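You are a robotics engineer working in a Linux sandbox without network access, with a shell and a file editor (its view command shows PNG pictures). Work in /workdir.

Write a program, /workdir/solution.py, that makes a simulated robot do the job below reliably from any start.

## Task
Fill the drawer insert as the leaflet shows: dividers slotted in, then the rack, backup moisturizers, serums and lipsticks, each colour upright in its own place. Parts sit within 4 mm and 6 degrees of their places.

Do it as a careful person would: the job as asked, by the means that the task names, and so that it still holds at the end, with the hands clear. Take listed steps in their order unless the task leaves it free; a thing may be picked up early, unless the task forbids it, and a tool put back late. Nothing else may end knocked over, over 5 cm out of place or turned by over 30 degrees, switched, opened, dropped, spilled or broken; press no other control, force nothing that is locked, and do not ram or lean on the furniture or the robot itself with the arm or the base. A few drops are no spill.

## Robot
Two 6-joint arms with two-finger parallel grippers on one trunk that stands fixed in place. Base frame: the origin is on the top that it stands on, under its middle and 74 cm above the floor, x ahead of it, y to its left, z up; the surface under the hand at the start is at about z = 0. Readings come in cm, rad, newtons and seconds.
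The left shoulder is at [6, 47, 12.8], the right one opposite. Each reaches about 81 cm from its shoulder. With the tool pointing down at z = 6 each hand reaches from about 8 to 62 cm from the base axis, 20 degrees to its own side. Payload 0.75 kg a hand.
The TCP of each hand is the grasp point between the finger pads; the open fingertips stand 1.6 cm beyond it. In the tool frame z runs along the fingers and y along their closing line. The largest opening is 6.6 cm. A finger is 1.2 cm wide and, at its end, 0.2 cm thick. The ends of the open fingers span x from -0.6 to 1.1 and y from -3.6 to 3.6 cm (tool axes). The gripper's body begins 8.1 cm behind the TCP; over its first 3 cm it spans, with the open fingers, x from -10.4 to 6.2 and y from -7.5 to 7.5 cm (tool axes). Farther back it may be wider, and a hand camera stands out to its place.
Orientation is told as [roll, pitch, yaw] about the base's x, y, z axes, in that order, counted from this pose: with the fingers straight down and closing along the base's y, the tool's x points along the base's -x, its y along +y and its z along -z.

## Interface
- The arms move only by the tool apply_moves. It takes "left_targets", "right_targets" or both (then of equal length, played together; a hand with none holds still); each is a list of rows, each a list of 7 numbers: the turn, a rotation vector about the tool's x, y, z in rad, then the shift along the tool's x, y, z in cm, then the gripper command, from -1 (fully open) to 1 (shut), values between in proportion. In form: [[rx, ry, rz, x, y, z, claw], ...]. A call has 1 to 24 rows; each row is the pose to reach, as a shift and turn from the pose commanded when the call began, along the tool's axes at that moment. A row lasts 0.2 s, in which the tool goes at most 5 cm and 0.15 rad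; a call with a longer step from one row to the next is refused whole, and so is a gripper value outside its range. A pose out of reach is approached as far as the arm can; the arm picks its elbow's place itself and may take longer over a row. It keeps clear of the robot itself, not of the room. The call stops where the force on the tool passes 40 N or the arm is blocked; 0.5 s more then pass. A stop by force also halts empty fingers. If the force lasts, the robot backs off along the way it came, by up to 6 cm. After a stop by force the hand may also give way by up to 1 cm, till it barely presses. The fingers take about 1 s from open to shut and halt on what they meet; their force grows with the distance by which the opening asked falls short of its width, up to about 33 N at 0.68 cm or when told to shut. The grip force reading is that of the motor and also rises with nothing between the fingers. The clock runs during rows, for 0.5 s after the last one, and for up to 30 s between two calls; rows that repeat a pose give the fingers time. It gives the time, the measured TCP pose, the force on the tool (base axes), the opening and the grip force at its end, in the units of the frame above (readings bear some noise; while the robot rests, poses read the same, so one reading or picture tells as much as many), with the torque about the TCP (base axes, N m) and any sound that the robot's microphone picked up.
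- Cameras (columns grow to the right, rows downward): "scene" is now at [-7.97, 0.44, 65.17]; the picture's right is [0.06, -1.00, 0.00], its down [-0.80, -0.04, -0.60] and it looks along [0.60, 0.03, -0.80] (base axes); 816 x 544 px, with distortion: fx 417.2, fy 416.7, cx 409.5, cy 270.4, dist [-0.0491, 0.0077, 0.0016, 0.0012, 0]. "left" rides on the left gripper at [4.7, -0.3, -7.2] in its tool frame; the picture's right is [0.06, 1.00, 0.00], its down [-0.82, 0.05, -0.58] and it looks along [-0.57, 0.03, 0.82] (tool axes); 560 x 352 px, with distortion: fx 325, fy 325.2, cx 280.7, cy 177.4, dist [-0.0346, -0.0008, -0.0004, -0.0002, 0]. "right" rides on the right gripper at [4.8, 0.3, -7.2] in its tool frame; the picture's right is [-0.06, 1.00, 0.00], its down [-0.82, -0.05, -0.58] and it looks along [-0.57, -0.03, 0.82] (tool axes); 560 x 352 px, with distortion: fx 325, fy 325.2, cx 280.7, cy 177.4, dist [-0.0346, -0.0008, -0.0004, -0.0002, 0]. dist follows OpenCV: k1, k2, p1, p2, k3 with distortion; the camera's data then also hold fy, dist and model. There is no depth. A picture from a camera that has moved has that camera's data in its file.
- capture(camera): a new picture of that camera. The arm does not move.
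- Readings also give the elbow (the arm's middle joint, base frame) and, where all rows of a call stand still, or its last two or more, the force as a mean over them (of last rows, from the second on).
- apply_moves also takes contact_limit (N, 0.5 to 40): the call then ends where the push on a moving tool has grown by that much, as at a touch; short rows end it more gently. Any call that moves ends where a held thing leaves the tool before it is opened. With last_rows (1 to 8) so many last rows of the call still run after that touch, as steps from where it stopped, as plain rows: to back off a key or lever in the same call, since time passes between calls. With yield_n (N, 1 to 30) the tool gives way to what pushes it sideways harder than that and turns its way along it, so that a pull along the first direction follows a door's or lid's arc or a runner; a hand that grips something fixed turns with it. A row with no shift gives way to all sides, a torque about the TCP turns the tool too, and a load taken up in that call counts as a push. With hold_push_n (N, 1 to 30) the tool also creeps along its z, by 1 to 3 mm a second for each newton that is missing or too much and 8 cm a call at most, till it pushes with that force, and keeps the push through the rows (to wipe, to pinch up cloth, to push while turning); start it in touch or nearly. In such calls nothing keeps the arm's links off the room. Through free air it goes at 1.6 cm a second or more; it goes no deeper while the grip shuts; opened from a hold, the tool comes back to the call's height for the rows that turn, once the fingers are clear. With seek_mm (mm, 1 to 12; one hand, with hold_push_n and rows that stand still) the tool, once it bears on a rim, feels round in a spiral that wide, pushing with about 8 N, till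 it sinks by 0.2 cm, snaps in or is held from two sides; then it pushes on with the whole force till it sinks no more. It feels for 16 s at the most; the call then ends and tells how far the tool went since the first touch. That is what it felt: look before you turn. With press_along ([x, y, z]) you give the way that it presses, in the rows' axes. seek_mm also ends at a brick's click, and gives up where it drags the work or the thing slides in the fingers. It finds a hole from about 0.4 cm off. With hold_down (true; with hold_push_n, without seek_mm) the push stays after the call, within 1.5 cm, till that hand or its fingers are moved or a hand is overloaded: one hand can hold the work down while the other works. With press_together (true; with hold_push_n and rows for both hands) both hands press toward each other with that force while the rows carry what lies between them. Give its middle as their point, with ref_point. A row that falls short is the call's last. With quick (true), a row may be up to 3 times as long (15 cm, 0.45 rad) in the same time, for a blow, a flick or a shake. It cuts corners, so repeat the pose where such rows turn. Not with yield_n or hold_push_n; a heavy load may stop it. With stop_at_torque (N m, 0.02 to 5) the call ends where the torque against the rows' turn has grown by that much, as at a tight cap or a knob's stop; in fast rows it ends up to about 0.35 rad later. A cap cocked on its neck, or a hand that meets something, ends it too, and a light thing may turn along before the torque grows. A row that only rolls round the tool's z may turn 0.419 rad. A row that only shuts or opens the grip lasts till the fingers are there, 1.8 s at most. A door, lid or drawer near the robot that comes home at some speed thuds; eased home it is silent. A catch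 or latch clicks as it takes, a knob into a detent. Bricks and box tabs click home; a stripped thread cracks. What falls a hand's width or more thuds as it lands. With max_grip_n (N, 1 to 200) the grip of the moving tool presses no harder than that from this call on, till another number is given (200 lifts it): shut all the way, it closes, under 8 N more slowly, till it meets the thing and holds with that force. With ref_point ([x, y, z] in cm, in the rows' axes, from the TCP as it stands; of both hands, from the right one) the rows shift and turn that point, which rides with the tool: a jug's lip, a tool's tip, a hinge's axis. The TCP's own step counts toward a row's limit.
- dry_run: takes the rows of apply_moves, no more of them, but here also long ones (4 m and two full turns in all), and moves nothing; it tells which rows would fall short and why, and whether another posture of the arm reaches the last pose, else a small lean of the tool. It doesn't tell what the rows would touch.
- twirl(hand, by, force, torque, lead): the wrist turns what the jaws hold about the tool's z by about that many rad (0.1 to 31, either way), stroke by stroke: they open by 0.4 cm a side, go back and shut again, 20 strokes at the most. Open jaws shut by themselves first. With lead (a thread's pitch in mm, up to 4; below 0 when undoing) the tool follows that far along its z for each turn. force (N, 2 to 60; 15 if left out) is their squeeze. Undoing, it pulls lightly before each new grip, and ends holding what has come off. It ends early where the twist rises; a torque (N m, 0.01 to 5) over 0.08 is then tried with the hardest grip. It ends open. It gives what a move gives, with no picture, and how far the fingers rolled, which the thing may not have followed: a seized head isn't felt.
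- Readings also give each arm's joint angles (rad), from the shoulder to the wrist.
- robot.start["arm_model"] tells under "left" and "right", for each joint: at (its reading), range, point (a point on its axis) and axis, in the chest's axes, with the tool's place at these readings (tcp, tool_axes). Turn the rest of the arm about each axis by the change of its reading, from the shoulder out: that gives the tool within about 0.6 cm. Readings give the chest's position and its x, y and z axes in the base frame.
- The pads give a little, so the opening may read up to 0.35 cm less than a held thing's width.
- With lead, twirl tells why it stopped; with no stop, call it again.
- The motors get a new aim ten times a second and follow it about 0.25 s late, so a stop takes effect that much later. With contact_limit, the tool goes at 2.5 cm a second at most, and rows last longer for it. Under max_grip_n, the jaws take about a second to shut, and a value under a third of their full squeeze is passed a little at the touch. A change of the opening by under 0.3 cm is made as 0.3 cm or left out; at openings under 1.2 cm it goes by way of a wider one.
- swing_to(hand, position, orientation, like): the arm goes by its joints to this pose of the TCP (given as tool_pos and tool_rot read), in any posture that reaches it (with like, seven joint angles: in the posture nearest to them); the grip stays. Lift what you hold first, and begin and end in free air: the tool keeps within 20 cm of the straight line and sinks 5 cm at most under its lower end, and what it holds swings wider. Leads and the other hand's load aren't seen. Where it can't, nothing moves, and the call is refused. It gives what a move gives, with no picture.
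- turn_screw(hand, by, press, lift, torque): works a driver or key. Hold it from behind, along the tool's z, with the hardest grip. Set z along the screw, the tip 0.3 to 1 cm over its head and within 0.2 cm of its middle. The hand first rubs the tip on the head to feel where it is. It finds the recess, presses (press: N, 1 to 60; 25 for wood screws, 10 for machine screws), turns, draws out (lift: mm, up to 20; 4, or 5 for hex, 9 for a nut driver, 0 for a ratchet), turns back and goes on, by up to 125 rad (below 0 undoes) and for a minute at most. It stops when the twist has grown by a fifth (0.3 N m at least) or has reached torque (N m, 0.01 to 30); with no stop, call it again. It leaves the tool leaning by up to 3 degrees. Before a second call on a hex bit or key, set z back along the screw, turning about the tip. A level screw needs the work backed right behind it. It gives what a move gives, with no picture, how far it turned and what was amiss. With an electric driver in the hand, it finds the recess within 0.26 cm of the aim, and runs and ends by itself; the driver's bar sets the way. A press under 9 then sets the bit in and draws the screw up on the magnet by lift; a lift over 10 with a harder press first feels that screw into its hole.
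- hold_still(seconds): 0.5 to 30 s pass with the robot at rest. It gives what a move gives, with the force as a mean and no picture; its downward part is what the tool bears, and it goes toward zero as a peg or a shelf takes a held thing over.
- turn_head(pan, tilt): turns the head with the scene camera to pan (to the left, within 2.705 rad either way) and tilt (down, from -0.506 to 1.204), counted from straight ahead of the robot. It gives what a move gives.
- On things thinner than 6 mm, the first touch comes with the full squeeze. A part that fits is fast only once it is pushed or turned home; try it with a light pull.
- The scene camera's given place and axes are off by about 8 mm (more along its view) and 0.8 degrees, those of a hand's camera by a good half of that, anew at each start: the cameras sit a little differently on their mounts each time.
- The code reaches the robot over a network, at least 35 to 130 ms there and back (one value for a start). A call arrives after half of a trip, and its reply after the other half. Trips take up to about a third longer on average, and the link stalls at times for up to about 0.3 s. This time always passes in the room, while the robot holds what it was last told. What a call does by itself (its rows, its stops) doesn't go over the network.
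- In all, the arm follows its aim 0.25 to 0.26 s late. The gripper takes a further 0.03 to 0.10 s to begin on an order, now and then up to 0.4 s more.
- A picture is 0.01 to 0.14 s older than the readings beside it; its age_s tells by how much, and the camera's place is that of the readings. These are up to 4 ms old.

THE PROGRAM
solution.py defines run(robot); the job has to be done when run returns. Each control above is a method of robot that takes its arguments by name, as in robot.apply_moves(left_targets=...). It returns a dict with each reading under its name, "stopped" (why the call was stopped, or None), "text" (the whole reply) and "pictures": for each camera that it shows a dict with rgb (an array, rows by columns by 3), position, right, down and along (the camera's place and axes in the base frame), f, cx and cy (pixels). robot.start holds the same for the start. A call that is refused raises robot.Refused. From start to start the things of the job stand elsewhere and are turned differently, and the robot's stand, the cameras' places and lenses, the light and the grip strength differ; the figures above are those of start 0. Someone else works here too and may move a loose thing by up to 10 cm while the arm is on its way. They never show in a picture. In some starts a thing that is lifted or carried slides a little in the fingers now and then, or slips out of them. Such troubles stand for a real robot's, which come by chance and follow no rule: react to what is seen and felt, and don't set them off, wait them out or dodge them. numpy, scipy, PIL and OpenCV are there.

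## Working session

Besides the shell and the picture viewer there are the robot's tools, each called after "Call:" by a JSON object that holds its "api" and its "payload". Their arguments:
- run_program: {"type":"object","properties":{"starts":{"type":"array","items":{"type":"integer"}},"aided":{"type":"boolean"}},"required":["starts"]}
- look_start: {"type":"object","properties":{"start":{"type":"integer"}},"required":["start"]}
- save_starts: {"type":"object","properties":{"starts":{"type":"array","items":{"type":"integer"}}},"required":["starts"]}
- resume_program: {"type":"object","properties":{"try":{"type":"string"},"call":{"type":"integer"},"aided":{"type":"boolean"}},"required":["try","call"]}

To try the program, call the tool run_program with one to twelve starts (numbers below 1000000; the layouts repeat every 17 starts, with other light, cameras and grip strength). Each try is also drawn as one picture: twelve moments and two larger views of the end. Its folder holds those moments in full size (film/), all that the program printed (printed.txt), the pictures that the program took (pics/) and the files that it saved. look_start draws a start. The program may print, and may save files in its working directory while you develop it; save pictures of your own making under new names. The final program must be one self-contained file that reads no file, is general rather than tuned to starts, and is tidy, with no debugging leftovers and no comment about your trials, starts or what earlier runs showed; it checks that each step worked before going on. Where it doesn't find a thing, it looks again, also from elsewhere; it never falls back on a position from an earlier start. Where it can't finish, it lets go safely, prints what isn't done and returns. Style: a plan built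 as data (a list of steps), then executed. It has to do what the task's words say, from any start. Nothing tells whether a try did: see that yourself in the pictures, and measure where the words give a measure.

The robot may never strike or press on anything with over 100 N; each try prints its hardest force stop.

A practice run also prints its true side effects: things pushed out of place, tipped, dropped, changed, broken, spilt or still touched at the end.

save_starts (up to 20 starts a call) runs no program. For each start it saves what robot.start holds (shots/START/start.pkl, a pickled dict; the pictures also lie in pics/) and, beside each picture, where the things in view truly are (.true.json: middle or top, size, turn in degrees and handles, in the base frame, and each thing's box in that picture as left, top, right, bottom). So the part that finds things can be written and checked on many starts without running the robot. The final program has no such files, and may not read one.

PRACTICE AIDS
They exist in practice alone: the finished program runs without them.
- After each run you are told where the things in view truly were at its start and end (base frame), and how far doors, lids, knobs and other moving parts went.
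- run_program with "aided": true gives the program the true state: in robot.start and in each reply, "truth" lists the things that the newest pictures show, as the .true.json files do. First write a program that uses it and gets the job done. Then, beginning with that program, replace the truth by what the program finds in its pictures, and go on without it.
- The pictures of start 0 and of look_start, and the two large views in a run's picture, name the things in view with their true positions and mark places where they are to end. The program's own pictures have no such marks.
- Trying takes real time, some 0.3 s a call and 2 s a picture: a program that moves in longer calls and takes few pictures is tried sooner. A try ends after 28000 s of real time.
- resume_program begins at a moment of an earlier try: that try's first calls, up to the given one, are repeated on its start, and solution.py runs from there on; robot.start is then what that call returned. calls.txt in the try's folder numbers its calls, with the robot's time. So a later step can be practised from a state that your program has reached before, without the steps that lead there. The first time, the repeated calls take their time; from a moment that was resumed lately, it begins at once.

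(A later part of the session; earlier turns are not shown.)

```bash
cd /workdir; cat src/g_arm.py src/i_motion.py
```

```text
# ----------------------------------------------------------------------------
# Moving an arm
# ----------------------------------------------------------------------------

FOOT_DOUBT = spread((0.55, 0.3, 0.15), (0.003, 0.005, 0.007))
JOINT_DOUBT = spread((0.009, 0.007, 0.006), (0.04, 0.03, 0.045))
FLEX_DOUBT = spread(0.1, 0.004)
FLEX_REACH = 1.0
MOUNT_DOUBT = spread((0.35, 0.35, 0.45), 0.006)

# Friction: how far a joint's aim has to lead it, upward and downward.
LEAD_UP = np.array([0.003, 0.006, 0.008, 0.002, 0.004, 0.003])
LEAD_DOWN = np.array([-0.003, -0.02, -0.006, -0.002, -0.005, -0.003])
LEAD_REST = (LEAD_UP + LEAD_DOWN) / 2
STILL = 0.002
# Coming from here, each joint has taken up its friction in the way that it does on the way down.
RUN_UP = np.array([0.01, -0.035, -0.02, 0.01, 0.055, 0.012])
ROWS_PER_CALL, ROW_SHIFT, ROW_TURN = 24, 4.0, 0.12
WRIGGLES = 4.5


class Trouble(Exception):
    """Something didn't go as planned; the step may be tried again."""


class OutOfReach(Trouble):
    """The arm can't take up a pose."""


class Arm:
    def __init__(self, robot, beliefs, side):
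        self.robot, self.side, self.sign = robot, side, np.sign(SHOULDERS[side][1])
        self.joints = Joints(Frame(beliefs, None, pose(SHOULDERS[side]), FOOT_DOUBT), side, JOINT_DOUBT)
        self.tool = Frame(beliefs, self.joints, doubt=FLEX_DOUBT)
        mount = inverse(read_pose(robot.start, side)) @ told_pose(robot.start['pictures'][side])
        self.camera = Frame(beliefs, self.tool, mount, MOUNT_DOUBT)
        self.fingers = {s: Frame(beliefs, self.tool, shape=shape) for s, shape in FINGERS.items()}
        self.read(robot.start)
        self.aim, self.sag, self.claw, self.load, self.grip = self.q, np.zeros(6), -1.0, None, None

    @property
    def q(self):
        return self.joints.q

    def read(self, reply):
        for frame in self.camera.beliefs.frames:
            if frame.parent is self.camera:
                frame.attach(None)
        q = backward(self.side, read_pose(reply, self.side))
        kept = np.exp(-norm(q - self.q) / FLEX_REACH)
        self.tool.local = nudged(pose(), kept * offset(self.tool.local, pose()))
        self.tool.fade(kept, FLEX_DOUBT)
        self.joints.q = q
        self.gap = reply[self.side + '_finger_gap']
        self.force = np.array(reply[self.side + '_ft_force'])  #DBG
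        for s, finger in self.fingers.items():
            finger.local = finger_pose(s, self.gap)

    def tool_at(self, q):
        """Where the tool truly is at these joint readings."""
        return self.joints.at(q) @ self.tool.local

    def solve(self, T):
        """The joint readings at which the tool truly is at T."""
        return self.joints.solve(T @ inverse(self.tool.local))

    def parts(self, q=None, gap=None):
        q = self.q if q is None else q
        return arm_parts(self.side, q + self.joints.local, self.tool_at(q), self.gap if gap is None else gap)

    def skin(self, q, gap=None, whole=False):
        """Points on the hand and the forearm, or on the whole arm."""
        upper, fore, _ = links(self.side, q + self.joints.local)
        parts = [apply(self.tool_at(q), hand_skin(self.gap if gap is None else gap)), apply(fore, LIMBS[1].skin(2.0))]
        return np.concatenate(parts + [apply(upper, LIMBS[0].skin(2.0))] * whole)

    def _row(self, start, aim):
        T = inverse(forward(self.side, start)) @ forward(self.side, aim)
        return np.r_[rot_log(T[:3, :3]), T[:3, 3], self.claw].tolist()

    def _send(self, aims):
        """Plays joint aims as rows, in as few calls as the limits allow."""
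        aims = list(aims)
        while aims:
            start, rows = self.aim, []
            while aims and len(rows) < ROWS_PER_CALL and (not rows or norm(rows[-1][:3]) < 2.2):
                step = offset(forward(self.side, aims[0]), forward(self.side, self.aim))
                share = 1 / np.ceil(max(norm(step[:3]) / ROW_SHIFT, norm(step[3:]) / ROW_TURN, 1))
                self.aim = aims.pop(0) if share == 1 else self.aim + share * (aims[0] - self.aim)
                rows.append(self._row(start, self.aim))
            try:
                reply = self.robot.apply_moves(**{self.side + '_targets': rows})
            except self.robot.Refused as refusal:
                self.aim = start
                raise Trouble(f'a move of the {self.side} arm was refused: {refusal}')
            self.read(reply)
            note('move', self.side, len(rows), self.aim, self.q, self.gap, self.force, reply['stopped'], reply['text'])  #DBG
            if reply['stopped']:
                self.aim = self.q
                raise Trouble(f'the {self.side} arm was stopped: {reply["stopped"]}')
            if 'out of reach' in reply['text']:
                self.aim = self.q + LEAD_REST
                raise OutOfReach(f'the {self.side} arm fell short')

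    def can_follow(self, path):
        """Asks the robot whether the arm gets along a path without meeting the robot's own body."""
        rows, last, ending = [], np.zeros(3), np.arange(len(path))[-5:]
        for k in np.union1d(np.linspace(0, len(path) - 1, ROWS_PER_CALL - len(ending)).astype(int), ending):
            row = self._row(self.aim, path[k])
            last = min((row[:3] - turns * 2 * np.pi * unit(row[:3]) for turns in (0, 1)), key=lambda w: norm(w - last))
            rows.append(last.tolist() + row[3:])
        try:
            reply = self.robot.dry_run(**{self.side + '_targets': rows})
        except self.robot.Refused:
            return True
        note('DRY', self.side, reply['text'][:300].replace('\n', ' '))  #DBG
        return 'would meet the robot' not in reply['text']

    def follow(self, path):
        """Follows a path of joint readings, with the aims leading by the joints' friction and sag."""
        aims, anchor, lead = [], self.q.copy(), LEAD_REST.copy()
        for q in path:
            change = q - anchor
            pull = np.clip(change / STILL, -1, 1)
            moving = np.abs(pull) == 1
            lead = np.where(moving | (np.abs(lead - LEAD_REST) < (LEAD_UP - LEAD_REST) * 0.999),
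                            LEAD_REST + pull * (LEAD_UP - LEAD_REST), lead)
            anchor = np.where(moving, q, anchor)
            aims.append(q + lead + self.sag)
        self._send(aims)

    def approach(self, T, learn):
        """Comes down to a pose in free air, always in the same way; a share of the miss is put down to sag."""
        q = self.solve(T)
        self.follow(self.sweep(q + RUN_UP) + [q + share * RUN_UP for share in (1.0, 0.7, 0.45, 0.25, 0.1, 0.0)])
        self.sag = np.clip(self.sag + learn * (q - self.q), -0.03, 0.03)

    def line(self, T, pace):
        """A straight, eased path of the tool, at about pace cm a row."""
        start = self.tool.T
        step = offset(T, start)
        count = int(np.ceil(max(norm(step[:3]), 25 * norm(step[3:])) / pace + 0.5))
        return [self.solve(nudged(start, step * t)) for t in eased(count)]

    def wriggle(self, T, radius):
        """A slow path of the tool that winds around the straight one."""
        start, t = self.tool.T, np.arange(1, ROWS_PER_CALL + 1) / ROWS_PER_CALL
        turn, width = 2 * np.pi * WRIGGLES * t, radius * np.clip(np.minimum(8 * t, 7 - 8 * t), 0, 1)
        asides = np.c_[np.cos(turn), np.sin(turn), 0 * t] * width[:, None]
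        return [self.solve(shifted(nudged(start, offset(T, start) * min(1.1 * share, 1)), aside)) for share, aside in zip(t, asides)]

    def sweep(self, q, start=None):
        """An eased path by the joints."""
        start = self.q if start is None else start
        poses = [forward(self.side, start + t * (q - start)) for t in np.linspace(0, 1, 7)]
        steps = np.array([offset(b, a) for a, b in zip(poses, poses[1:])])
        length = np.sum(np.maximum(np.linalg.norm(steps[:, :3], axis=1) / ROW_SHIFT, np.linalg.norm(steps[:, 3:], axis=1) / ROW_TURN))
        return [start + t * (q - start) for t in eased(int(1.15 * length + 2.5))]

    def lift(self, rise):
        self.follow(self.line(withdrawn(self.tool.T, rise), 1.0))

    def set_gap(self, gap):
        self.claw = float(np.clip(1 - 2 * gap / FULL_GAP, -1, 1))
        self._send([self.aim] * 2)


def withdrawn(tool, distance):
    """A tool pose moved up along the faces of its fingers."""
    return shifted(tool, distance * unit(UP - tool[2, 1] * tool[:3, 1]))


def eased(count):
    """Shares of a way, in steps that grow at first and shrink at last."""
    speed = np.minimum(np.minimum(np.arange(count) + 1, count - np.arange(count)), 3)
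    return np.cumsum(speed) / speed.sum()


# ----------------------------------------------------------------------------
# Getting about without touching anything
# ----------------------------------------------------------------------------

TALLEST = 11.0
ARM_GAP = 3.5
WRIST_REACH = 59.3
ELBOW_ROOM = 5.0


class Obstacles:
    """Distances from points to the things that stand around. Where one is missing, it may be anywhere."""

    def __init__(self, world, without=()):
        points = world.skins(without)
        self.world, self.wall, self.tree, self.top = world, world.wall, cKDTree(points), points[:, 2].max()
        self.fixed = cKDTree(np.concatenate([apply(T, shape.skin(1.0)) for shape, T in world.fixtures()]))

    def clearance(self, points, most=2.5):
        near = points[points[:, 2] < self.top + most]
        return min(self.tree.query(near, distance_upper_bound=most)[0].min(initial=most), self.fixture_clearance(points, most + 0.3) - 0.3)

    def fixture_clearance(self, points, most):
        to_wall = self.wall + 0.3 - points[:, 1].max()
        return float(min(most, to_wall, self.fixed.query(points, distance_upper_bound=most)[0].min()))

    def headroom(self, points):
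        """How far the points are above the ground, or above all that may stand there unseen."""
        if self.world.unexplored:
            return float(points[:, 2].min() - TALLEST)
        low = points[points[:, 2] < points[:, 2].min() + 2.0]
        return float(np.min(low[:, 2] - self.world.ground(low[:, :2])))


def elbow_excess(world, arm, q):
    """By how much the upper arm leans back too far towards the wall."""
    room = world.wall - ELBOW_ROOM - SHOULDERS[arm.side][1]
    return max(0.0, -np.arcsin(min(1.0, room / (UPPER_ARM[2] * max(-np.sin(q[0]), 0.01)))) - q[1])


def off_wall(world, arm, q):
    return q + elbow_excess(world, arm, q) * np.array([0, 1, -1, 0, 0, 0])


def reachable(world, arm, q, margin=0.03):
    return leeway(q) > margin and q[2] < 2.8 and not elbow_excess(world, arm, q)


def raised(arm, q, rise):
    """The joints for the tool that much higher; it gives way towards the shoulder where the reach ends."""
    T = shifted(arm.tool_at(q), rise * UP)
    w = T[:3, 3] - WRIST * T[:3, 2] - SHOULDERS[arm.side]
    reach = max(WRIST_REACH, norm(w - rise * UP))
    excess = max(0.0, np.hypot(w[0], w[1]) - np.sqrt(max(reach ** 2 - w[2] ** 2, 1.0)))
    return np.clip(arm.solve(shifted(T, -excess * unit(w * [1, 1, 0]))), JOINT_LOW, JOINT_HIGH)


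def descent(arm, q):
    """The last of the way down to these joints."""
    return [raised(arm, q, 4.5), raised(arm, q, 2.5), q + RUN_UP, q + RUN_UP / 2, q]


def moving_points(arm, q, whole=False):
    """Points on the arm and on what it holds."""
    points = [arm.skin(q, whole=whole)]
    if arm.load is not None:
        points.append(apply(arm.tool_at(q) @ arm.load.local, arm.load.shape.skin(0.6)))
    return np.concatenate(points)


class Sweep:
    """The room that an arm takes up at some joint readings."""

    def __init__(self, arm, qs):
        self.tree = cKDTree(np.concatenate([moving_points(arm, q, whole=True)[::2] for q in qs]))

    def distance(self, arm, qs):
        """How near the other arm comes to it along a path."""
        return min(self.tree.query(moving_points(arm, q, whole=True)[::3], distance_upper_bound=8.0)[0].min() for q in qs)


def crossings(world, arm, start, end):
    """Paths between two sets of joints. A load goes in a straight line if it can, so that it stays over the mat."""
    swept = [off_wall(world, arm, q) for q in arm.sweep(end, start)]
    if arm.load is not None:
        first, last = (arm.tool_at(q)[:3, 3] for q in (start, end))
        straight = np.array([start] + [arm.solve(pose(first + share * (last - first), arm.tool_at(q)[:3, :3]))
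                                       for share, q in zip(eased(len(swept)), swept)])
        smooth = np.abs(np.diff(straight, axis=0)).max() < 0.25 and straight[1:-1, 2].max() < max(start[2], end[2], 2.2)
        if smooth and all(reachable(world, arm, q) for q in straight[1:-1]):
            yield list(straight)
    yield [start] + swept


def route(world, arm, goal):
    """The lowest clear path to these joints: straight up, across, and straight down.

    A divider goes high over everything, since it easily swings in the fingers. The hand may keep as near to the wall as it is."""
    obstacles = Obstacles(world)
    obstacles.wall = max(world.wall, moving_points(arm, arm.q)[:, 1].max() + 2.2)

    def room(q):
        points = moving_points(arm, q)
        return min(obstacles.clearance(points), obstacles.headroom(points))

    def climb(q, level):
        rise = level - moving_points(arm, q)[:, 2].min()
        return [q] + [off_wall(world, arm, raised(arm, q, rise * t)) for t in eased(int(rise / 3.0 + 2.0)) if rise > 0.5]

    low = arm.load is not None and not arm.load.kind.endswith('divider')
    for level in (0.0, 5.0, 7.5) * low + (TALLEST, 13.5, 16.0, 20.0, 25.0, 31.0):
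        up, down = climb(arm.q, level), climb(goal, level)
        for across in crossings(world, arm, up[-1], down[-1]):
            probes = [(a + b) / 2 for a, b in zip(across, across[1:])] + across
            if all(room(q) > 1.8 for q in probes) and all(room(q) > min(room(way[0]) - 0.2, 1.0) for way in (up, down) for q in way):
                note('ROUTE', arm.side, level, arm.load is not None and np.ptp([norm(arm.tool_at(q)[:2, 3] - arm.tool_at(across[0])[:2, 3]) + norm(arm.tool_at(q)[:2, 3] - arm.tool_at(across[-1])[:2, 3]) for q in across]))  #DBG
                return up[1:] + (across if len(up) > 1 else across[1:]) + (down[::-1] if len(down) > 1 else [])
    raise OutOfReach(f'no clear way for the {arm.side} arm')


def travel(world, arm, goal, ahead=()):
    """Takes an arm to these joints. The other one first makes way for that, and for the joints that lie ahead."""
    path = route(world, arm, goal)
    other = world.other(arm)
    if Sweep(other, [other.q]).distance(arm, path + list(ahead)) < ARM_GAP:
        rest(world, other)
    if Sweep(other, [other.q]).distance(arm, path + list(ahead)) < 0.5 * ARM_GAP:
        raise OutOfReach('the arms are in the way of each other')
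    if not arm.can_follow(path + list(ahead)):
        raise OutOfReach(f'the {arm.side} arm has no room to get there')
    arm.sag = 0.5 * arm.sag
    arm.follow(path)


def outward(arm, p, lean=0.0, turn=0.0):
    """A tool pose that faces away from the shoulder, with the fingers leaning outward."""
    return pose(p, rot_z(heading(p - SHOULDERS[arm.side]) + turn) @ rot_y(-lean) @ TOOL_DOWN)


def rest_joints(arm):
    return backward(arm.side, outward(arm, SHOULDERS[arm.side] * [1.0, 0.9, 0.0] + [17.0, 0.0, 28.0]))


def rest(world, arm):
    if norm(arm.q - rest_joints(arm)) > 0.2:
        arm.follow(route(world, arm, rest_joints(arm)))


def viewpoints(world, arm, target, distance, tilt, turn):
    """Joints at which the hand's camera looks at a point, about so far tilted from straight down."""
    obstacles, target = Obstacles(world), np.asarray(target, float)
    for more, share in product((0.0, 0.15, 0.3), (1.0, 0.6)):
        R = outward(arm, target, tilt + more - angle_between(arm.camera.local[:3, 2], UP), turn * share)[:3, :3]
        camera = pose(R=R) @ arm.camera.local
        for reach in distance * np.array([1.0, 1.1, 0.9, 1.2, 1.35]):
            q = arm.solve(pose(target - reach * camera[:3, 2] - camera[:3, 3], R))
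            if reachable(world, arm, q, 0.05):
                points = arm.skin(q)
                if obstacles.headroom(points) > 2.0 and obstacles.clearance(points, 4.0) >= 4.0:
                    yield q
```

```bash
cd /workdir; cat src/h_world.py
```

```text
# ----------------------------------------------------------------------------
# The world as the robot believes it to be
# ----------------------------------------------------------------------------

HEAD_DOUBT = spread(0.9, 0.013)
SHOT_DOUBT = spread(0.025, 0.001)
SHOTS_KEPT, SEARCH_ROUNDS = 20, 4
# The support of a thing's edges below which it is taken not to be there, and above which it surely is.
LEAST_SUPPORT, GOOD_SUPPORT = 0.33, 0.5
# How many points of its edges put a thing in plain sight.
PLAIN_SIGHT = 20
# The most that earlier views may count for which way round a thing is, in edge points.
SUREST = 25.0

Match = namedtuple('Match', 'sound merit support T beliefs')


class Thing(Frame):
    def __init__(self, beliefs, name, kind):
        super().__init__(beliefs, shape=KINDS[kind].build(name))
        self.name, self.kind, self.found, self.placed = name, kind, False, None
        self.doubted, self.last_doubt, self.sureness = False, (self.middle, 1.0), 0.0

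    @property
    def middle(self):
        return apply(self.T, self.shape.middle)

    @property
    def fallen(self):
        """Whether it is a divider or the rack, and lies on its side."""
        return bool(KINDS[self.kind].turns) and abs(self.T[2, 1]) > 0.7

    def put(self, T):
        """Takes another pose, with the same doubt."""
        self.local = squared(self.local @ inverse(self.T) @ T)

    def level(self):
        """Takes in that it stands flat on its parent."""
        tilts = np.eye(len(self.beliefs.cov))[self.slot][3:5]
        self.beliefs.observe(tilts, rot_log(turn_onto(self.local[:3, 2], UP))[:2], np.eye(2) * 0.002 ** 2)


class World:
    def __init__(self, robot):
        self.robot, self.beliefs, self.random = robot, Beliefs(), np.random.default_rng(0)
        self.arms = {side: Arm(robot, self.beliefs, side) for side in SHOULDERS}
        self.things = {name: Thing(self.beliefs, name, kind) for name, kind in INVENTORY}
        self.mat, self.insert, self.rack = (self.things[name] for name in ('mat', 'insert', 'rack'))
        self.head, self.unexplored, self.room = Frame(self.beliefs), True, pose((36.0, 0.0, 0.0))
        self.shots, self.barred, self.asked = [Frame(self.beliefs) for _ in range(SHOTS_KEPT)], [], {}

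    def forget(self, beliefs):
        self.beliefs.restore(beliefs)
        for thing in self.things.values():
            thing.found, thing.doubted, thing.sureness = False, False, 0.0

    def other(self, arm):
        return next(other for other in self.arms.values() if other is not arm)

    def known(self, without=()):
        return [thing for thing in self.things.values() if thing.found and thing not in without]

    def resting(self, without=()):
        return self.known([self.mat, *without, *(arm.load for arm in self.arms.values())])

    def in_doubt(self):
        return [thing for thing in self.resting() if thing.doubted]

    def of_kind(self, kind):
        return [thing for thing in self.things.values() if thing.kind == kind]

    def skins(self, without=()):
        """Points all over the things that rest on the table or the mat."""
        return np.concatenate([apply(t.T, t.shape.skin(0.25)) for t in self.resting(without)] + [[(0.0, 0.0, -9.0)]])

    def ground(self, xy):
        """The height of the table, the mat or the insert's floor at these places."""
        level = np.zeros(len(xy))
        for thing, half, height in ((self.mat, MAT_HALF, MAT_HEIGHT), (self.insert, INNER, FLOOR)):
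            if thing.found:
                T = thing.T
                level[np.all(np.abs((xy - T[:2, 3]) @ T[:2, :2]) < half, 1)] = T[2, 3] + height
        return level

    @property
    def wall(self):
        return self.room[1, 3] + WALL

    def fixtures(self):
        return [Placed(shape, self.room) for shape in FURNITURE] + [Placed(shape, pose()) for shape in FEET]

    def aim_head(self, pan, tilt):
        self.robot.turn_head(pan=pan, tilt=tilt)
        self.robot.hold_still(seconds=0.5)
        self.head.reset(told_pose(self.robot.capture(camera='scene')['pictures']['scene']), HEAD_DOUBT)

    def look(self, *cameras):
        views = []
        for camera in cameras:
            picture = self.robot.capture(camera=camera)['pictures'][camera]
            note('PIC', camera, '-')  #DBG
            self.shots.append(self.shots.pop(0))
            self.shots[-1].reset(pose(), SHOT_DOUBT, self.arms[camera].camera if camera in self.arms else self.head)
            views.append(View(picture, self.shots[-1], camera, {side: (arm.q, arm.gap) for side, arm in self.arms.items()}))
        return views

    def scene(self, view, without=()):
        """The placed shapes that a view shows: the things first."""
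        shapes = [Placed(thing.shape, thing.T) for thing in self.known(without)]
        shapes += [Placed(TABLE, self.room)] + self.fixtures()
        for side, (q, gap) in view.postures.items():
            arm = self.arms[side]
            tool = view.T @ inverse(arm.camera.local) if side == view.camera else arm.tool_at(q)
            shapes += arm_parts(side, q + arm.joints.local, tool, gap)
        return shapes

    def fit(self, views, things, rounds=3, tries=1):
        """Fits things to views; of several tries the best is kept."""
        pairs, before, results = list(product(views, things)), self.beliefs.save(), []
        for seed in range(tries):
            self.beliefs.restore(before)
            fit = Fit(self.beliefs, pairs, self.scene, rounds, seed)
            results.append((fit.support()[0], fit, self.beliefs.save()))
        _, fit, after = max(results, key=lambda result: result[0])
        self.beliefs.restore(after)
        return fit

    def weigh(self, views, thing, others, guesses):
        """Fits a thing from each guess (pose, doubt) and keeps the first, unless another is clearly better.

        Returns the support of its edges."""
        before, results = self.beliefs.save(), []
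        for T, doubt in guesses:
            self.beliefs.restore(before)
            thing.put(T)
            thing.loosen(doubt)
            fit = self.fit(views, dict.fromkeys([thing, *others]))
            note('WATCH', thing.name, '/'.join('%.2f(%d)' % fit.support(thing, v) for v in views), 'all %.2f' % fit.support()[0], 'moved', norm(fit.moved))  #DBG
            results.append((fit.merit(thing, 0.3 + 0.03 * bool(results)), fit.support(thing)[0], self.beliefs.save()))
        _, support, after = max(results, key=lambda result: result[0])
        self.beliefs.restore(after if support > 0.7 * LEAST_SUPPORT else before)
        return support

    def support(self, views, thing, step=3.0):
        """For points on a thing's visible edges, how well the views bear them out where the thing is believed to be."""
        each = [np.zeros(0)]
        for edges in (Edges(view, thing, self.scene(view), step) for view in views):
            if len(edges):
                edges.search(4)
                each.append(edges.support())
        return np.concatenate(each)

    def judge(self, views, thing, least):
        """Doubts a thing whose place is in plain sight but doesn't show it. Where it was doubted before, less will do."""
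        each, (where, then) = self.support(views, thing), thing.last_doubt
        if len(each) >= PLAIN_SIGHT and each.mean() < (least if norm(thing.middle - where) > 1.0 else min(least, 0.6 * then)):
            note('ASTRAY', thing.name, each.mean(), len(each))  #DBG
            thing.doubted, thing.last_doubt = True, (thing.middle, each.mean())

    def review(self, views):
        for thing in self.resting():
            if not thing.placed and thing.kind not in HOLDERS:
                self.judge(views, thing, LEAST_SUPPORT)

    def check_way_round(self, thing, views):
        """Turns a thing end for end, and a fallen one also over, if these and earlier views fit better so. Tells if it did."""
        pivot, merits = pose(thing.shape.middle * UP), []
        flips = [(1, 1, 1), (-1, -1, 1)] + [(1, -1, -1), (-1, 1, -1)] * int(thing.fallen)
        choices = [thing.local @ pivot @ pose(R=np.diag(flip)) @ inverse(pivot) for flip in flips]
        for thing.local in choices:
            merits.append(np.sum(self.support(views, thing, 1.0) - 0.45))
        note('SEARCH', 'WAY', thing.name, np.round(merits, 1), thing.sureness)  #DBG
        merits[0] += thing.sureness
        second, best = np.argsort(merits)[-2:]
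        thing.local, thing.sureness = choices[best], min(merits[best] - merits[second], SUREST)
        return best > 0

    def _rest_doubt(self, thing, T, propped):
        """How far a thing may be from a guess: if it lies level, or if it is propped up."""
        corners, size = apply(T, thing.shape.skin(2.0))[:, :2], thing.shape.radius
        yaw, tilt = min(0.25, 0.8 / size), min(0.25, 0.4 * (1 + propped) / size)
        if propped or np.ptp(self.ground(np.r_[corners + 0.4, corners - 0.4])) > 0.1:
            doubt = spread(0.4, (tilt, tilt, yaw))
        else:
            doubt = spread((0.4, 0.4, 0.03), (0.004, 0.004, yaw))
        if thing.kind == 'rack' and not propped:
            doubt[:3, :3] += np.outer(T[:3, 0], T[:3, 0]) * (0.3 * HOLE_PITCH) ** 2
        return doubt

    def fit_mat(self, views, T):
        """The mat's edges are rounded, so they aren't allowed to correct the cameras."""
        before, self.mat.found = self.beliefs.save(), True
        self.mat.reset(T, spread((0.8, 2.5, 0.0), (0.0, 0.0, 0.02)))
        support = self.fit(views, [self.mat], 4).support()[0]
        T = self.mat.T
        self.beliefs.restore(before)
        self.mat.reset(T, spread(0.0, 0.0))
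        self.mat.found = support > LEAST_SUPPORT
        if self.mat.found:
            self.room = pose(T[:3, 3])
        note('SEARCH', 'mat', T[:2, 3], support)  #DBG

    def _search_mat(self, views, evidences):
        for T in Search(self.mat.shape, KINDS['mat'], evidences, self.ground, self.random).poses:
            if not self.mat.found:
                self.fit_mat(views, T)

    def _search_holder(self, holder, views, evidences):
        """A holder is easiest to find together with its dividers, as long as none has been taken out."""
        filled = not any(thing.placed for thing in self.of_kind(HOLDERS[holder.kind].holds))
        bare, holder.shape = holder.shape, holder_shape(HOLDERS[holder.kind], filled)
        self._search(holder, views, evidences)
        holder.shape = bare

    def _free_slots(self, thing):
        slots = [self.things[name].T @ pose((0, y, 0)) for name, holder in HOLDERS.items()
                 if holder.holds == thing.kind and self.things[name].found for y in holder.slots]
        return [T for T in slots if all(norm(other.T[:3, 3] - T[:3, 3]) > 1.5 for other in self.of_kind(thing.kind) if other.found)]

    def _search(self, thing, views, evidences, askew=False):
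        """Looks for one thing. Of the likely poses, the one whose colours and edges fit best is taken.

        With askew it may lean on other things, and a divider or the rack may have fallen over."""
        kind = KINDS[thing.kind]
        kind = kind._replace(stances=[UPRIGHT]) if kind.turns and not askew else kind
        search = Search(thing.shape, kind, evidences, self.ground, self.random)
        before, results, taken = self.beliefs.save(), [], cKDTree(self.skins([thing]))

        def attempt(T, propped=False, expected=False):
            self.beliefs.restore(before)
            doubt = self._rest_doubt(thing, T, propped)
            thing.reset(T, doubt)
            support, count = self.fit(views, [thing], tries=3 if thing in (self.insert, self.rack) else 1).support()
            thing.unpin(T, doubt)
            gain, area = search.score(thing.T)
            if np.mean(taken.query(apply(thing.T, thing.shape.skin(1.0)), distance_upper_bound=0.4)[0] < 0.4) > 0.4:
                support = gain = 0.0
            elif expected and norm(offset(thing.T, T)[:3]) < 0.8:
                gain = max(gain, 0.2 * area)
            rate = gain / max(area, 1.0)
            merit = 0.3 * gain + (support - 0.3) * count * np.clip(0.4 + 3 * rate, 0.2, 1.0)
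            sound = count >= 12 and rate > 0.02 and support + 0.25 * min(rate, 1.0) > 0.6 or count >= 100 and support > 0.75
            note('ATTEMPT', thing.name, apply(T, thing.shape.middle), thing.middle, thing.T[2, 2], heading(thing.T[:3, 0] + thing.T[:3, 2]), support, count, rate, merit)  #DBG
            results.append(Match(sound, merit - (propped + thing.fallen) * (0.04 * abs(merit) + 6), support, thing.T, self.beliefs.save()))
            results.sort(key=lambda match: -match.merit - 6 * match.sound)

        thing.found = True
        for T in self._free_slots(thing):
            attempt(T, expected=True)
        for _ in range(SEARCH_ROUNDS):
            least = 0.5 * search.score(search.poses[0])[0]
            likely = search.poses[:1] + [T for T in search.poses[1:4] if search.score(T)[0] >= least]
            for T in likely:
                attempt(T)
            for T in search.twins(results[0].T):
                attempt(T)
            if askew and least > 0 and results[0].support < 0.65:
                for T in likely[:3]:
                    attempt(search.askew(T), propped=True)
                for T in search.twins(results[0].T):
                    attempt(T, propped=True)
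            if least <= 0 or results[0].sound and results[0].support > GOOD_SUPPORT:
                break
            search.dismiss(likely)
        T = results[0].T
        if thing is self.insert:
            results.clear()
        if not results or results[0].support < 0.55:
            attempt(T, propped=True)
        best = results[0]
        thing.found, thing.doubted = best.sound, best.sound and best.support < GOOD_SUPPORT
        self.beliefs.restore(best.beliefs if thing.found else before)
        note('SEARCH', thing.name, thing.found, thing.middle, f'tilt {np.degrees(angle_between(thing.T[:3, 2], UP)):.0f} sup {best.support:.2f}', np.round([r[1] for r in results]))  #DBG

    def find(self, things, views, askew=False):
        """Looks for things all over the table. Returns those that weren't found."""
        for thing in things:
            thing.found, thing.placed, thing.sureness = False, None, 0.0
        evidences = None
        for thing in things:
            evidences = evidences or [Evidence(view, self.scene(view), self.mat.found) for view in views]
            if thing is self.mat:
                self._search_mat(views, evidences)
            elif thing.kind in HOLDERS:
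                self._search_holder(thing, views, evidences)
            else:
                self._search(thing, views, evidences, askew and thing is not self.insert)
            if thing in (self.mat, self.insert):
                evidences = None
            elif thing.found:
                for evidence in evidences:
                    evidence.add(Placed(thing.shape, thing.T))
        return [thing for thing in things if not thing.found]
```

View /workdir/runs/037_start406/film.png

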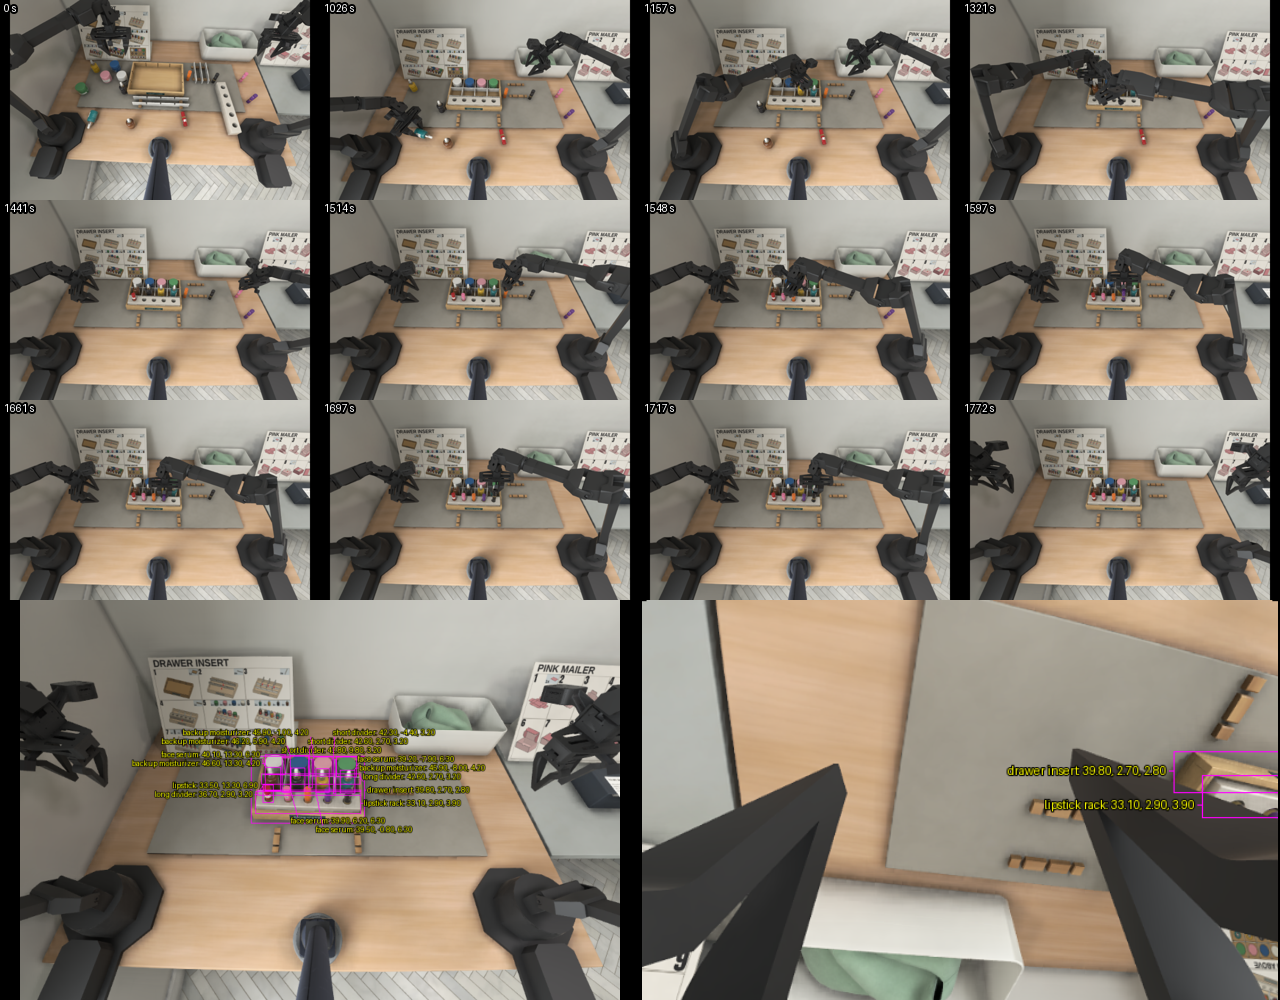

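```bash
cd /workdir; awk '$2>985 && $2<1110' runs/037_start406/calls.txt | tr '\n' ';' ; echo; ls runs/037_start406/pics | head -8; cat runs/037_start406/pics/$(ls runs/037_start406/pics | grep json | sed -n 5p); cat src/f_hand.py; cat dev/lib.py; grep -n "WALL\|FURNITURE" src/*.py
```

```text
597 985.1 s dry_run;598 985.2 s dry_run;599 985.5 s dry_run;600 985.6 s dry_run;601 985.8 s dry_run;602 985.9 s dry_run;603 986.1 s dry_run;604 986.6 s dry_run;605 986.7 s dry_run;606 986.9 s dry_run;607 987.1 s dry_run;608 987.5 s dry_run;609 987.7 s dry_run;610 987.8 s dry_run;611 988.0 s dry_run;612 988.1 s dry_run;613 988.2 s dry_run;614 988.4 s dry_run;615 988.5 s dry_run;616 988.7 s dry_run;617 988.8 s dry_run;618 989.0 s dry_run;619 989.1 s dry_run;620 989.2 s dry_run;621 989.4 s dry_run;622 989.5 s dry_run;623 989.7 s dry_run;624 989.8 s dry_run;625 989.9 s dry_run;626 990.1 s dry_run;627 990.3 s dry_run;628 990.5 s dry_run;629 991.0 s dry_run;630 991.1 s dry_run;631 991.3 s dry_run;632 991.4 s dry_run;633 991.5 s dry_run;634 991.7 s dry_run;635 991.8 s dry_run;636 991.9 s dry_run;637 992.1 s dry_run;638 992.2 s dry_run;639 992.4 s dry_run;640 992.5 s dry_run;641 992.6 s dry_run;642 992.8 s dry_run;643 992.9 s dry_run;644 993.0 s dry_run;645 993.2 s dry_run;646 993.3 s dry_run;647 993.5 s dry_run;648 993.6 s dry_run;649 993.8 s dry_run;650 993.9 s dry_run;651 994.0 s dry_run;652 994.2 s dry_run;653 994.3 s dry_run;654 994.5 s dry_run;655 994.6 s dry_run;656 994.7 s dry_run;657 994.9 s dry_run;658 995.1 s dry_run;659 995.3 s dry_run;660 995.5 s dry_run;661 995.6 s dry_run;662 995.8 s dry_run;663 995.9 s dry_run;664 996.0 s dry_run;665 996.2 s dry_run;666 996.3 s dry_run;667 996.4 s dry_run;668 996.6 s dry_run;669 996.7 s dry_run;670 996.9 s dry_run;671 997.0 s dry_run;672 997.1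 s dry_run;673 997.3 s dry_run;674 997.4 s dry_run;675 997.5 s dry_run;676 997.7 s dry_run;677 997.8 s dry_run;678 997.9 s dry_run;679 998.1 s dry_run;680 998.2 s dry_run;681 998.4 s dry_run;682 998.5 s dry_run;683 998.7 s dry_run;684 998.8 s dry_run;685 998.9 s dry_run;686 999.1 s dry_run;687 999.2 s dry_run;688 999.4 s dry_run;689 999.5 s dry_run;690 999.6 s dry_run;691 999.8 s dry_run;692 1000.0 s dry_run;693 1000.1 s dry_run;694 1000.2 s dry_run;695 1000.4 s dry_run;696 1000.5 s dry_run;697 1000.7 s dry_run;698 1000.8 s dry_run;699 1001.0 s dry_run;700 1001.1 s dry_run;701 1001.2 s dry_run;702 1001.4 s dry_run;703 1001.5 s dry_run;704 1001.8 s dry_run;705 1005.6 s apply_moves;706 1005.7 s capture;707 1005.9 s capture;708 1007.4 s apply_moves;709 1010.0 s apply_moves;710 1012.3 s apply_moves;711 1012.4 s capture;712 1012.5 s capture;713 1014.5 s apply_moves;714 1015.8 s apply_moves;715 1017.5 s apply_moves;716 1017.6 s capture;717 1017.7 s capture;718 1021.2 s dry_run;719 1025.6 s apply_moves;720 1025.8 s capture;721 1025.9 s capture;722 1026.0 s capture;723 1028.7 s apply_moves;724 1029.9 s apply_moves;725 1030.0 s capture;726 1030.2 s capture;727 1030.3 s capture;728 1032.0 s apply_moves;729 1033.9 s apply_moves;730 1035.1 s apply_moves;731 1035.2 s capture;732 1035.4 s capture;733 1035.5 s capture;734 1038.0 s apply_moves;735 1039.1 s dry_run;736 1039.3 s dry_run;737 1039.5 s dry_run;738 1039.7 s dry_run;739 1039.8 s dry_run;740 1040.0 s dry_run;741 1040.1 s dry_run;742 1040.3 s dry_run;743 1040.4 s dry_run;744 1040.6 s dry_run;745 1040.7 s dry_run;746 1041.1 s dry_run;747 1041.3 s dry_run;748 1041.4 s dry_run;749 1041.7 s dry_run;750 1041.8 s dry_run;751 1042.0 s dry_run;752 1042.3 s dry_run;753 1042.9 s dry_run;754 1046.7 s apply_moves;755 1046.8 s capture;756 1047.0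 s capture;757 1048.5 s apply_moves;758 1051.2 s apply_moves;759 1051.3 s capture;760 1051.5 s capture;761 1054.3 s apply_moves;762 1056.0 s apply_moves;763 1057.2 s apply_moves;764 1058.8 s apply_moves;765 1059.0 s capture;766 1059.1 s capture;767 1060.0 s dry_run;768 1065.5 s apply_moves;769 1070.6 s apply_moves;770 1072.5 s apply_moves;771 1074.6 s capture;772 1074.8 s capture;773 1074.9 s capture;774 1080.4 s apply_moves;775 1083.0 s apply_moves;776 1083.2 s capture;777 1083.3 s capture;778 1083.4 s capture;779 1089.1 s apply_moves;780 1090.6 s apply_moves;781 1090.7 s capture;782 1090.8 s capture;783 1090.9 s capture;784 1097.1 s apply_moves;785 1097.2 s capture;786 1097.3 s capture;787 1097.5 s capture;788 1102.9 s apply_moves;789 1104.8 s apply_moves;790 1106.0 s apply_moves;791 1106.1 s capture;792 1106.3 s capture;793 1106.4 s capture;
000_left.json
000_left.png
000_right.json
000_right.png
000_scene.json
000_scene.png
003_scene.json
003_scene.png
{"position": [-8.13, 0.01, 64.98], "right": [0.001, -1.0, 0.0], "down": [-0.8134, -0.0008, -0.5816], "along": [0.5816, 0.0006, -0.8134], "f": 366.2, "cx": 409.5, "cy": 270.4, "fy": 365.7, "dist": [-0.0491, 0.0077, 0.0016, 0.0012, 0], "model": "radial", "age_s": 0.044}# ----------------------------------------------------------------------------
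# The robot's build
# ----------------------------------------------------------------------------

SHOULDERS = {'left': np.array([6.0, 47.0, 12.8]), 'right': np.array([6.0, -47.0, 12.8])}
UPPER_ARM, FOREARM, WRIST = np.array([5.955, 0.0, 30.0]), 30.0, 19.975
JOINT_LOW = np.array([-3.0, -1.7, 0.45, -2.95, 0.25, -3.0])
JOINT_HIGH = np.array([3.0, 1.17, 3.0, 2.95, 2.12, 3.0])
FULL_GAP = 6.6


def links(side, q):
    """The frames of the upper arm, the forearm and the tool."""
    upper = pose(SHOULDERS[side], rot_z(q[0]) @ rot_y(q[1]))
    fore = upper @ pose(UPPER_ARM, rot_y(q[2]) @ rot_z(q[3]))
    R = rot_y(q[4]) @ rot_z(q[5])
    return upper, fore, fore @ pose(FOREARM * UP + WRIST * R[:, 2], R)


def forward(side, q):
    return links(side, q)[2]


def joint_nudges(side, q):
    """How each joint nudges the tool."""
    upper, fore, tool = links(side, q)
    wrist = apply(fore, FOREARM * UP)
    axes = np.array([UP, upper[:3, 1], upper[:3, 1], fore[:3, 2], fore[:3, 1], tool[:3, 2]])
    pivots = np.array([upper[:3, 3], upper[:3, 3], fore[:3, 3], wrist, wrist, wrist])
    return np.r_[np.cross(axes, tool[:3, 3] - pivots).T, axes.T]


def backward(side, T):
    """The joint angles for a tool pose; the arm is stretched out where it is too far."""
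    w = T[:3, 3] - WRIST * T[:3, 2] - SHOULDERS[side]
    upper, crook = norm(UPPER_ARM), np.arctan2(UPPER_ARM[0], UPPER_ARM[2])
    bend = np.arccos(np.clip((w @ w - upper ** 2 - FOREARM ** 2) / (2 * upper * FOREARM), -1, 1))
    lean = np.arctan2(np.hypot(w[0], w[1]), w[2]) - np.arctan2(FOREARM * np.sin(bend), upper + FOREARM * np.cos(bend))
    M = (rot_z(heading(w)) @ rot_y(lean + bend)).T @ T[:3, :3]
    return np.array([heading(w), lean - crook, bend + crook, heading(M[:, 2]),
                     np.arccos(np.clip(M[2, 2], -1, 1)), np.arctan2(M[2, 1], -M[2, 0])])


def leeway(q):
    """The least distance of a joint from its limit."""
    return float(np.min(np.minimum(q - JOINT_LOW, JOINT_HIGH - q)))


def read_pose(reply, side):
    roll, pitch, yaw = reply[side + '_tool_rot']
    return pose(reply[side + '_tool_pos'], rot_z(yaw) @ rot_y(pitch) @ rot_x(roll) @ TOOL_DOWN)


class Joints(Frame):
    """The end of an arm. Its state is what the joints' readings are off by; its parent is the arm's foot."""

    def __init__(self, foot, side, doubt):
        super().__init__(foot.beliefs, foot, np.zeros(6), doubt)
        self.side, self.q, self._cached = side, np.zeros(6), ((None,) * 3, None)

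    def at(self, q):
        return self.parent.T @ shifted(forward(self.side, q + self.local), -SHOULDERS[self.side])

    def solve(self, T):
        return backward(self.side, shifted(inverse(self.parent.T) @ T, SHOULDERS[self.side])) - self.local

    @property
    def T(self):
        state = self.q, self.local, self.parent.local
        if any(now is not then for now, then in zip(state, self._cached[0])):
            self._cached = state, self.at(self.q)
        return self._cached[1]

    def correct(self, change):
        self.local = self.local + change

    def jacobian(self):
        J = self._inherited(self.parent)[0]
        J[:, self.slot] = joint_nudges(self.side, self.q + self.local)
        return J


# A finger in its own frame, whose origin is the inner middle of its tip; and the rest of the hand.
TIP = pose((0.54, 0.0, 1.55), rot_y(0.037))
FINGERS = {s: Shape(block('robot', (-0.51, 0.51), (0.0, s * 0.06), (0.0, -6.4), (-2.6, 1.965), (s * 0.652, s * 3.19)))
           for s in (1, -1)}
KNUCKLES = {s: Shape(block('robot', (-2.7, 2.2), (s * 0.6, s * 3.0), (-6.0, -7.0), (-3.2, 2.7), (s * 0.7, s * 3.0)),
                     block('robot', (-3.2, 2.7), (s * 0.7, s * 3.0), (-7.0, -8.4)),
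                     block('robot', (-2.5, 2.0), (s * 0.7, s * 3.0), (-8.4, -10.0))) for s in (1, -1)}
PALM = Shape(block('robot', (-3.0, 3.0), (-7.5, 7.5), (-8.1, -11.2)),
             block('robot', (-3.2, 3.2), (-3.2, 3.2), (-11.2, -23.0)),
             block('robot', (4.0, 6.2), (-1.0, 1.0), (-7.4, -9.4)),
             block('robot', (-11.8, -6.2), (-2.6, 2.6), (-9.0, -14.5)))
LIMBS = (Shape(cone('robot', (-3.0, 32.0), 3.6)), Shape(cone('robot', (-3.0, 33.0), 3.4)))
ELBOW = Shape(cone('robot', (-4.0, 12.0), 6.0))


def finger_pose(sign, gap):
    return shifted(TIP, (0, sign * gap / 2, 0))


def arm_parts(side, q, tool, gap):
    """The placed shapes of an arm."""
    upper, fore, _ = links(side, q)
    parts = [Placed(PALM, tool), Placed(LIMBS[0], upper), Placed(LIMBS[1], fore), Placed(ELBOW, fore)]
    return parts + [Placed(shapes[s], tool @ finger_pose(s, gap)) for shapes in (FINGERS, KNUCKLES) for s in (1, -1)]


def hand_skin(gap):
    """Points all over the hand, in the tool's frame."""
    parts = [apply(finger_pose(s, gap), shapes[s].skin(spacing))
             for shapes, spacing in ((FINGERS, 0.45), (KNUCKLES, 1.0)) for s in (1, -1)]
    return np.concatenate(parts + [PALM.skin(1.2)])
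import glob,os,pickle,sys,time,json
sys.path.insert(0,'/workdir/dev')
for _f in sorted(glob.glob('/workdir/src/*.py')): exec(compile(open(_f).read(),_f,'exec'))
np.set_printoptions(precision=3,suppress=True,linewidth=170)
def draw(view,edges,scale=2,flip=None,crop=None,gamma=1):
    im=np.ascontiguousarray((255*(np.clip(view.rgb[...,::-1],0,255)/255)**gamma).astype(np.uint8))
    im=cv2.resize(im,None,fx=scale,fy=scale,interpolation=cv2.INTER_CUBIC)
    for e in edges:
        if e.view is not view: continue
        px=view.project(apply(e.thing.T,e.points))[0]; s=e.support() if hasattr(e,'weight') else np.ones(len(px))
        for p,k in zip(px,s):
            cv2.circle(im,tuple(int(v) for v in np.round(((p+.5)*scale-.5)*16)),10 if scale<3 else 18,(0,255,0) if k>.4 else (0,0,255),-1,cv2.LINE_AA,4)
    if crop is not None: im=im[int(crop[1]*scale):int(crop[3]*scale),int(crop[0]*scale):int(crop[2]*scale)]
    if view.size[0]<600 if flip is None else flip: im=im[::-1,::-1]
    return np.ascontiguousarray(im)
def render(view,scene,scale=1,alpha=.5,flip=None,gamma=1):
    """picture with the outlines of the rendered models"""
    W,H=(view.size*scale).astype(int);px=(np.stack(np.meshgrid(np.arange(W),np.arange(H)),-1).reshape(-1,2)+.5)/scale-.5
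    r=[cast(scene,view.T[:3,3],view.rays(c)) for c in np.array_split(px,max(1,len(px)//30000))]
    d,m,n,o=[np.concatenate(x) for x in zip(*r)];lab=(o*64+m).reshape(H,W);n=n.reshape(H,W,3)
    ed=np.zeros((H,W),bool)
    ed[1:]|=(lab[1:]!=lab[:-1])|(np.sum(n[1:]*n[:-1],2)<.6);ed[:,1:]|=(lab[:,1:]!=lab[:,:-1])|(np.sum(n[:,1:]*n[:,:-1],2)<.6)
    im=draw(view,[],scale,False,None,gamma)[:H,:W];im[ed]=im[ed]*(1-alpha)+np.array([0,255,0])*alpha
    if view.size[0]<600 if flip is None else flip: im=im[::-1,::-1]
    return np.ascontiguousarray(im)
def tile(ims,cols,out):
    ims=list(ims);H=max(i.shape[0] for i in ims);W=max(i.shape[1] for i in ims)
    ims=[np.pad(i,((0,H-i.shape[0]),(0,W-i.shape[1]),(0,0))) for i in ims]
    while len(ims)%cols: ims.append(ims[0]*0)
    cv2.imwrite(out,np.vstack([np.hstack(ims[i:i+cols]) for i in range(0,len(ims),cols)]))
def bundle(P,sig,build,items,iters=8,widths=(3,2.5,2,1.5,1.2,1,.8,.8),step=4):
    """Fits shape parameters. build(P)->{key:Shape}; items: (beliefs, [(view,thing)], scene()); things carry .key"""
    P0=dict(P);keys=[k for k in P if sig.get(k,.3)>0];n=len(keys)
    Ls=[]
    for B,_,_ in items:
        w,V=np.linalg.eigh(B.cov);Ls.append([V[:,w>1e-10]*np.sqrt(w[w>1e-10]),np.zeros((w>1e-10).sum())])
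    for it in range(iters):
        w=widths[min(it,len(widths)-1)]
        S=build(P); D=[build({**P,k:P[k]+1e-5}) for k in keys]
        A=np.diag([1/sig.get(k,.3)**2 for k in keys]);b=A@np.array([P0[k]-P[k] for k in keys]);back=[];sup=[]
        for (B,pairs,scene),Lu in zip(items,Ls):
            L,u=Lu;H=np.eye(len(u));g=-u.copy();C=np.zeros((len(u),n))
            for f in B.frames:
                if getattr(f,'key',None) in S: f.shape=S[f.key]
            for v,th in pairs:
                e=Edges(v,th,scene(v),step)
                if len(e)<5: continue
                e.search(int(3*w+2)); miss=e.misses();Jt,Jc=e.slopes(); J=(Jt@th.jacobian()+Jc@v.frame.jacobian())@L
                Jp=np.zeros((len(e),n))
                if getattr(th,'key',None) in S:
                  eye=apply(inverse(th.T),v.T[:3,3]);base=th.shape.outline(eye)[0]
                  for k,Sk in enumerate(D):
                    o=Sk[th.key].outline(eye)[0]
                    if len(o)==len(base): Jp[:,k]=np.sum(((o-base)[e.index]/1e-5)@th.T[:3,:3].T*Jt[:,:3],1)
                  sup.append(e.support().mean())
                Jp[np.abs(Jp)>1e3]=0
                p=e.weight*np.exp(-.5*(miss/w)**2);p/=p.sum(1,keepdims=True)+OUTLIER
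                W=p.sum(1)[:,None];r=(p*miss).sum(1)
                H+=(J*W).T@J;g+=J.T@r;C+=(J*W).T@Jp;A+=(Jp*W).T@Jp;b+=Jp.T@r
            Hi=np.linalg.inv(H);A-=C.T@Hi@C;b-=C.T@Hi@g;back.append((B,Lu,Hi,g,C))
        d=np.linalg.solve(A,b)*1.2
        for k,x in zip(keys,d): P[k]+=x
        for B,Lu,Hi,g,C in back: du=Hi@(g-C@d);Lu[1]+=du;B.correct(Lu[0]@du)
    S=build(P)
    for B,_,_ in items:
        for f in B.frames:
            if getattr(f,'key',None) in S: f.shape=S[f.key]
    print('support',round(np.mean(sup),3),{k:round(float(P[k]),3) for k in keys})
    return P
def note(*a): pass
class Try:
    """the recorded calls of a try; reply(n) has its pictures loaded"""
    def __init__(s,run):
        s.dir=glob.glob(f'/workdir/runs/{run}/')[0];s.calls=[]
        with open(s.dir+'replies.pkl','rb') as f:
            try:
                while 1: s.calls.append(pickle.load(f))
            except (EOFError,pickle.UnpicklingError): pass
        files=sorted(glob.glob(s.dir+'pics/*.png'),key=lambda f:int(os.path.basename(f).split('_')[0]));s.files={}
        for c in('left','right','scene'):
            mine=[f for f in files if f.endswith(c+'.png')];want=[n for n,k in enumerate(s.calls) if c in k[2].get('pictures',{})]
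            s.files.update({(n,c):f for n,f in zip(want,mine)})
    def reply(s,n):
        r=dict(s.calls[n][2])
        r['pictures']={c:dict(p,rgb=cv2.imread(s.files[n,c])[...,::-1].copy() if (n,c) in s.files else np.zeros((544,816,3) if c=='scene' else (352,560,3),np.uint8)) for c,p in r.get('pictures',{}).items()}
        return r
    def pics(s):
        return [(int(w[0][1:-1]),w[2],w[3]) for w in map(str.split,open(s.dir+'notes.txt')) if w[1]=='PIC']
src/b_parts.py:73:FURNITURE = [Shape(block('unknown', (17.1, 39.0), (6.5, 53.5), (0.0, 28.0), (30.0, 39.0))),
src/b_parts.py:75:WALL = 58.0
src/h_world.py:87:        return self.room[1, 3] + WALL
src/h_world.py:90:        return [Placed(shape, self.room) for shape in FURNITURE] + [Placed(shape, pose()) for shape in FEET]
```

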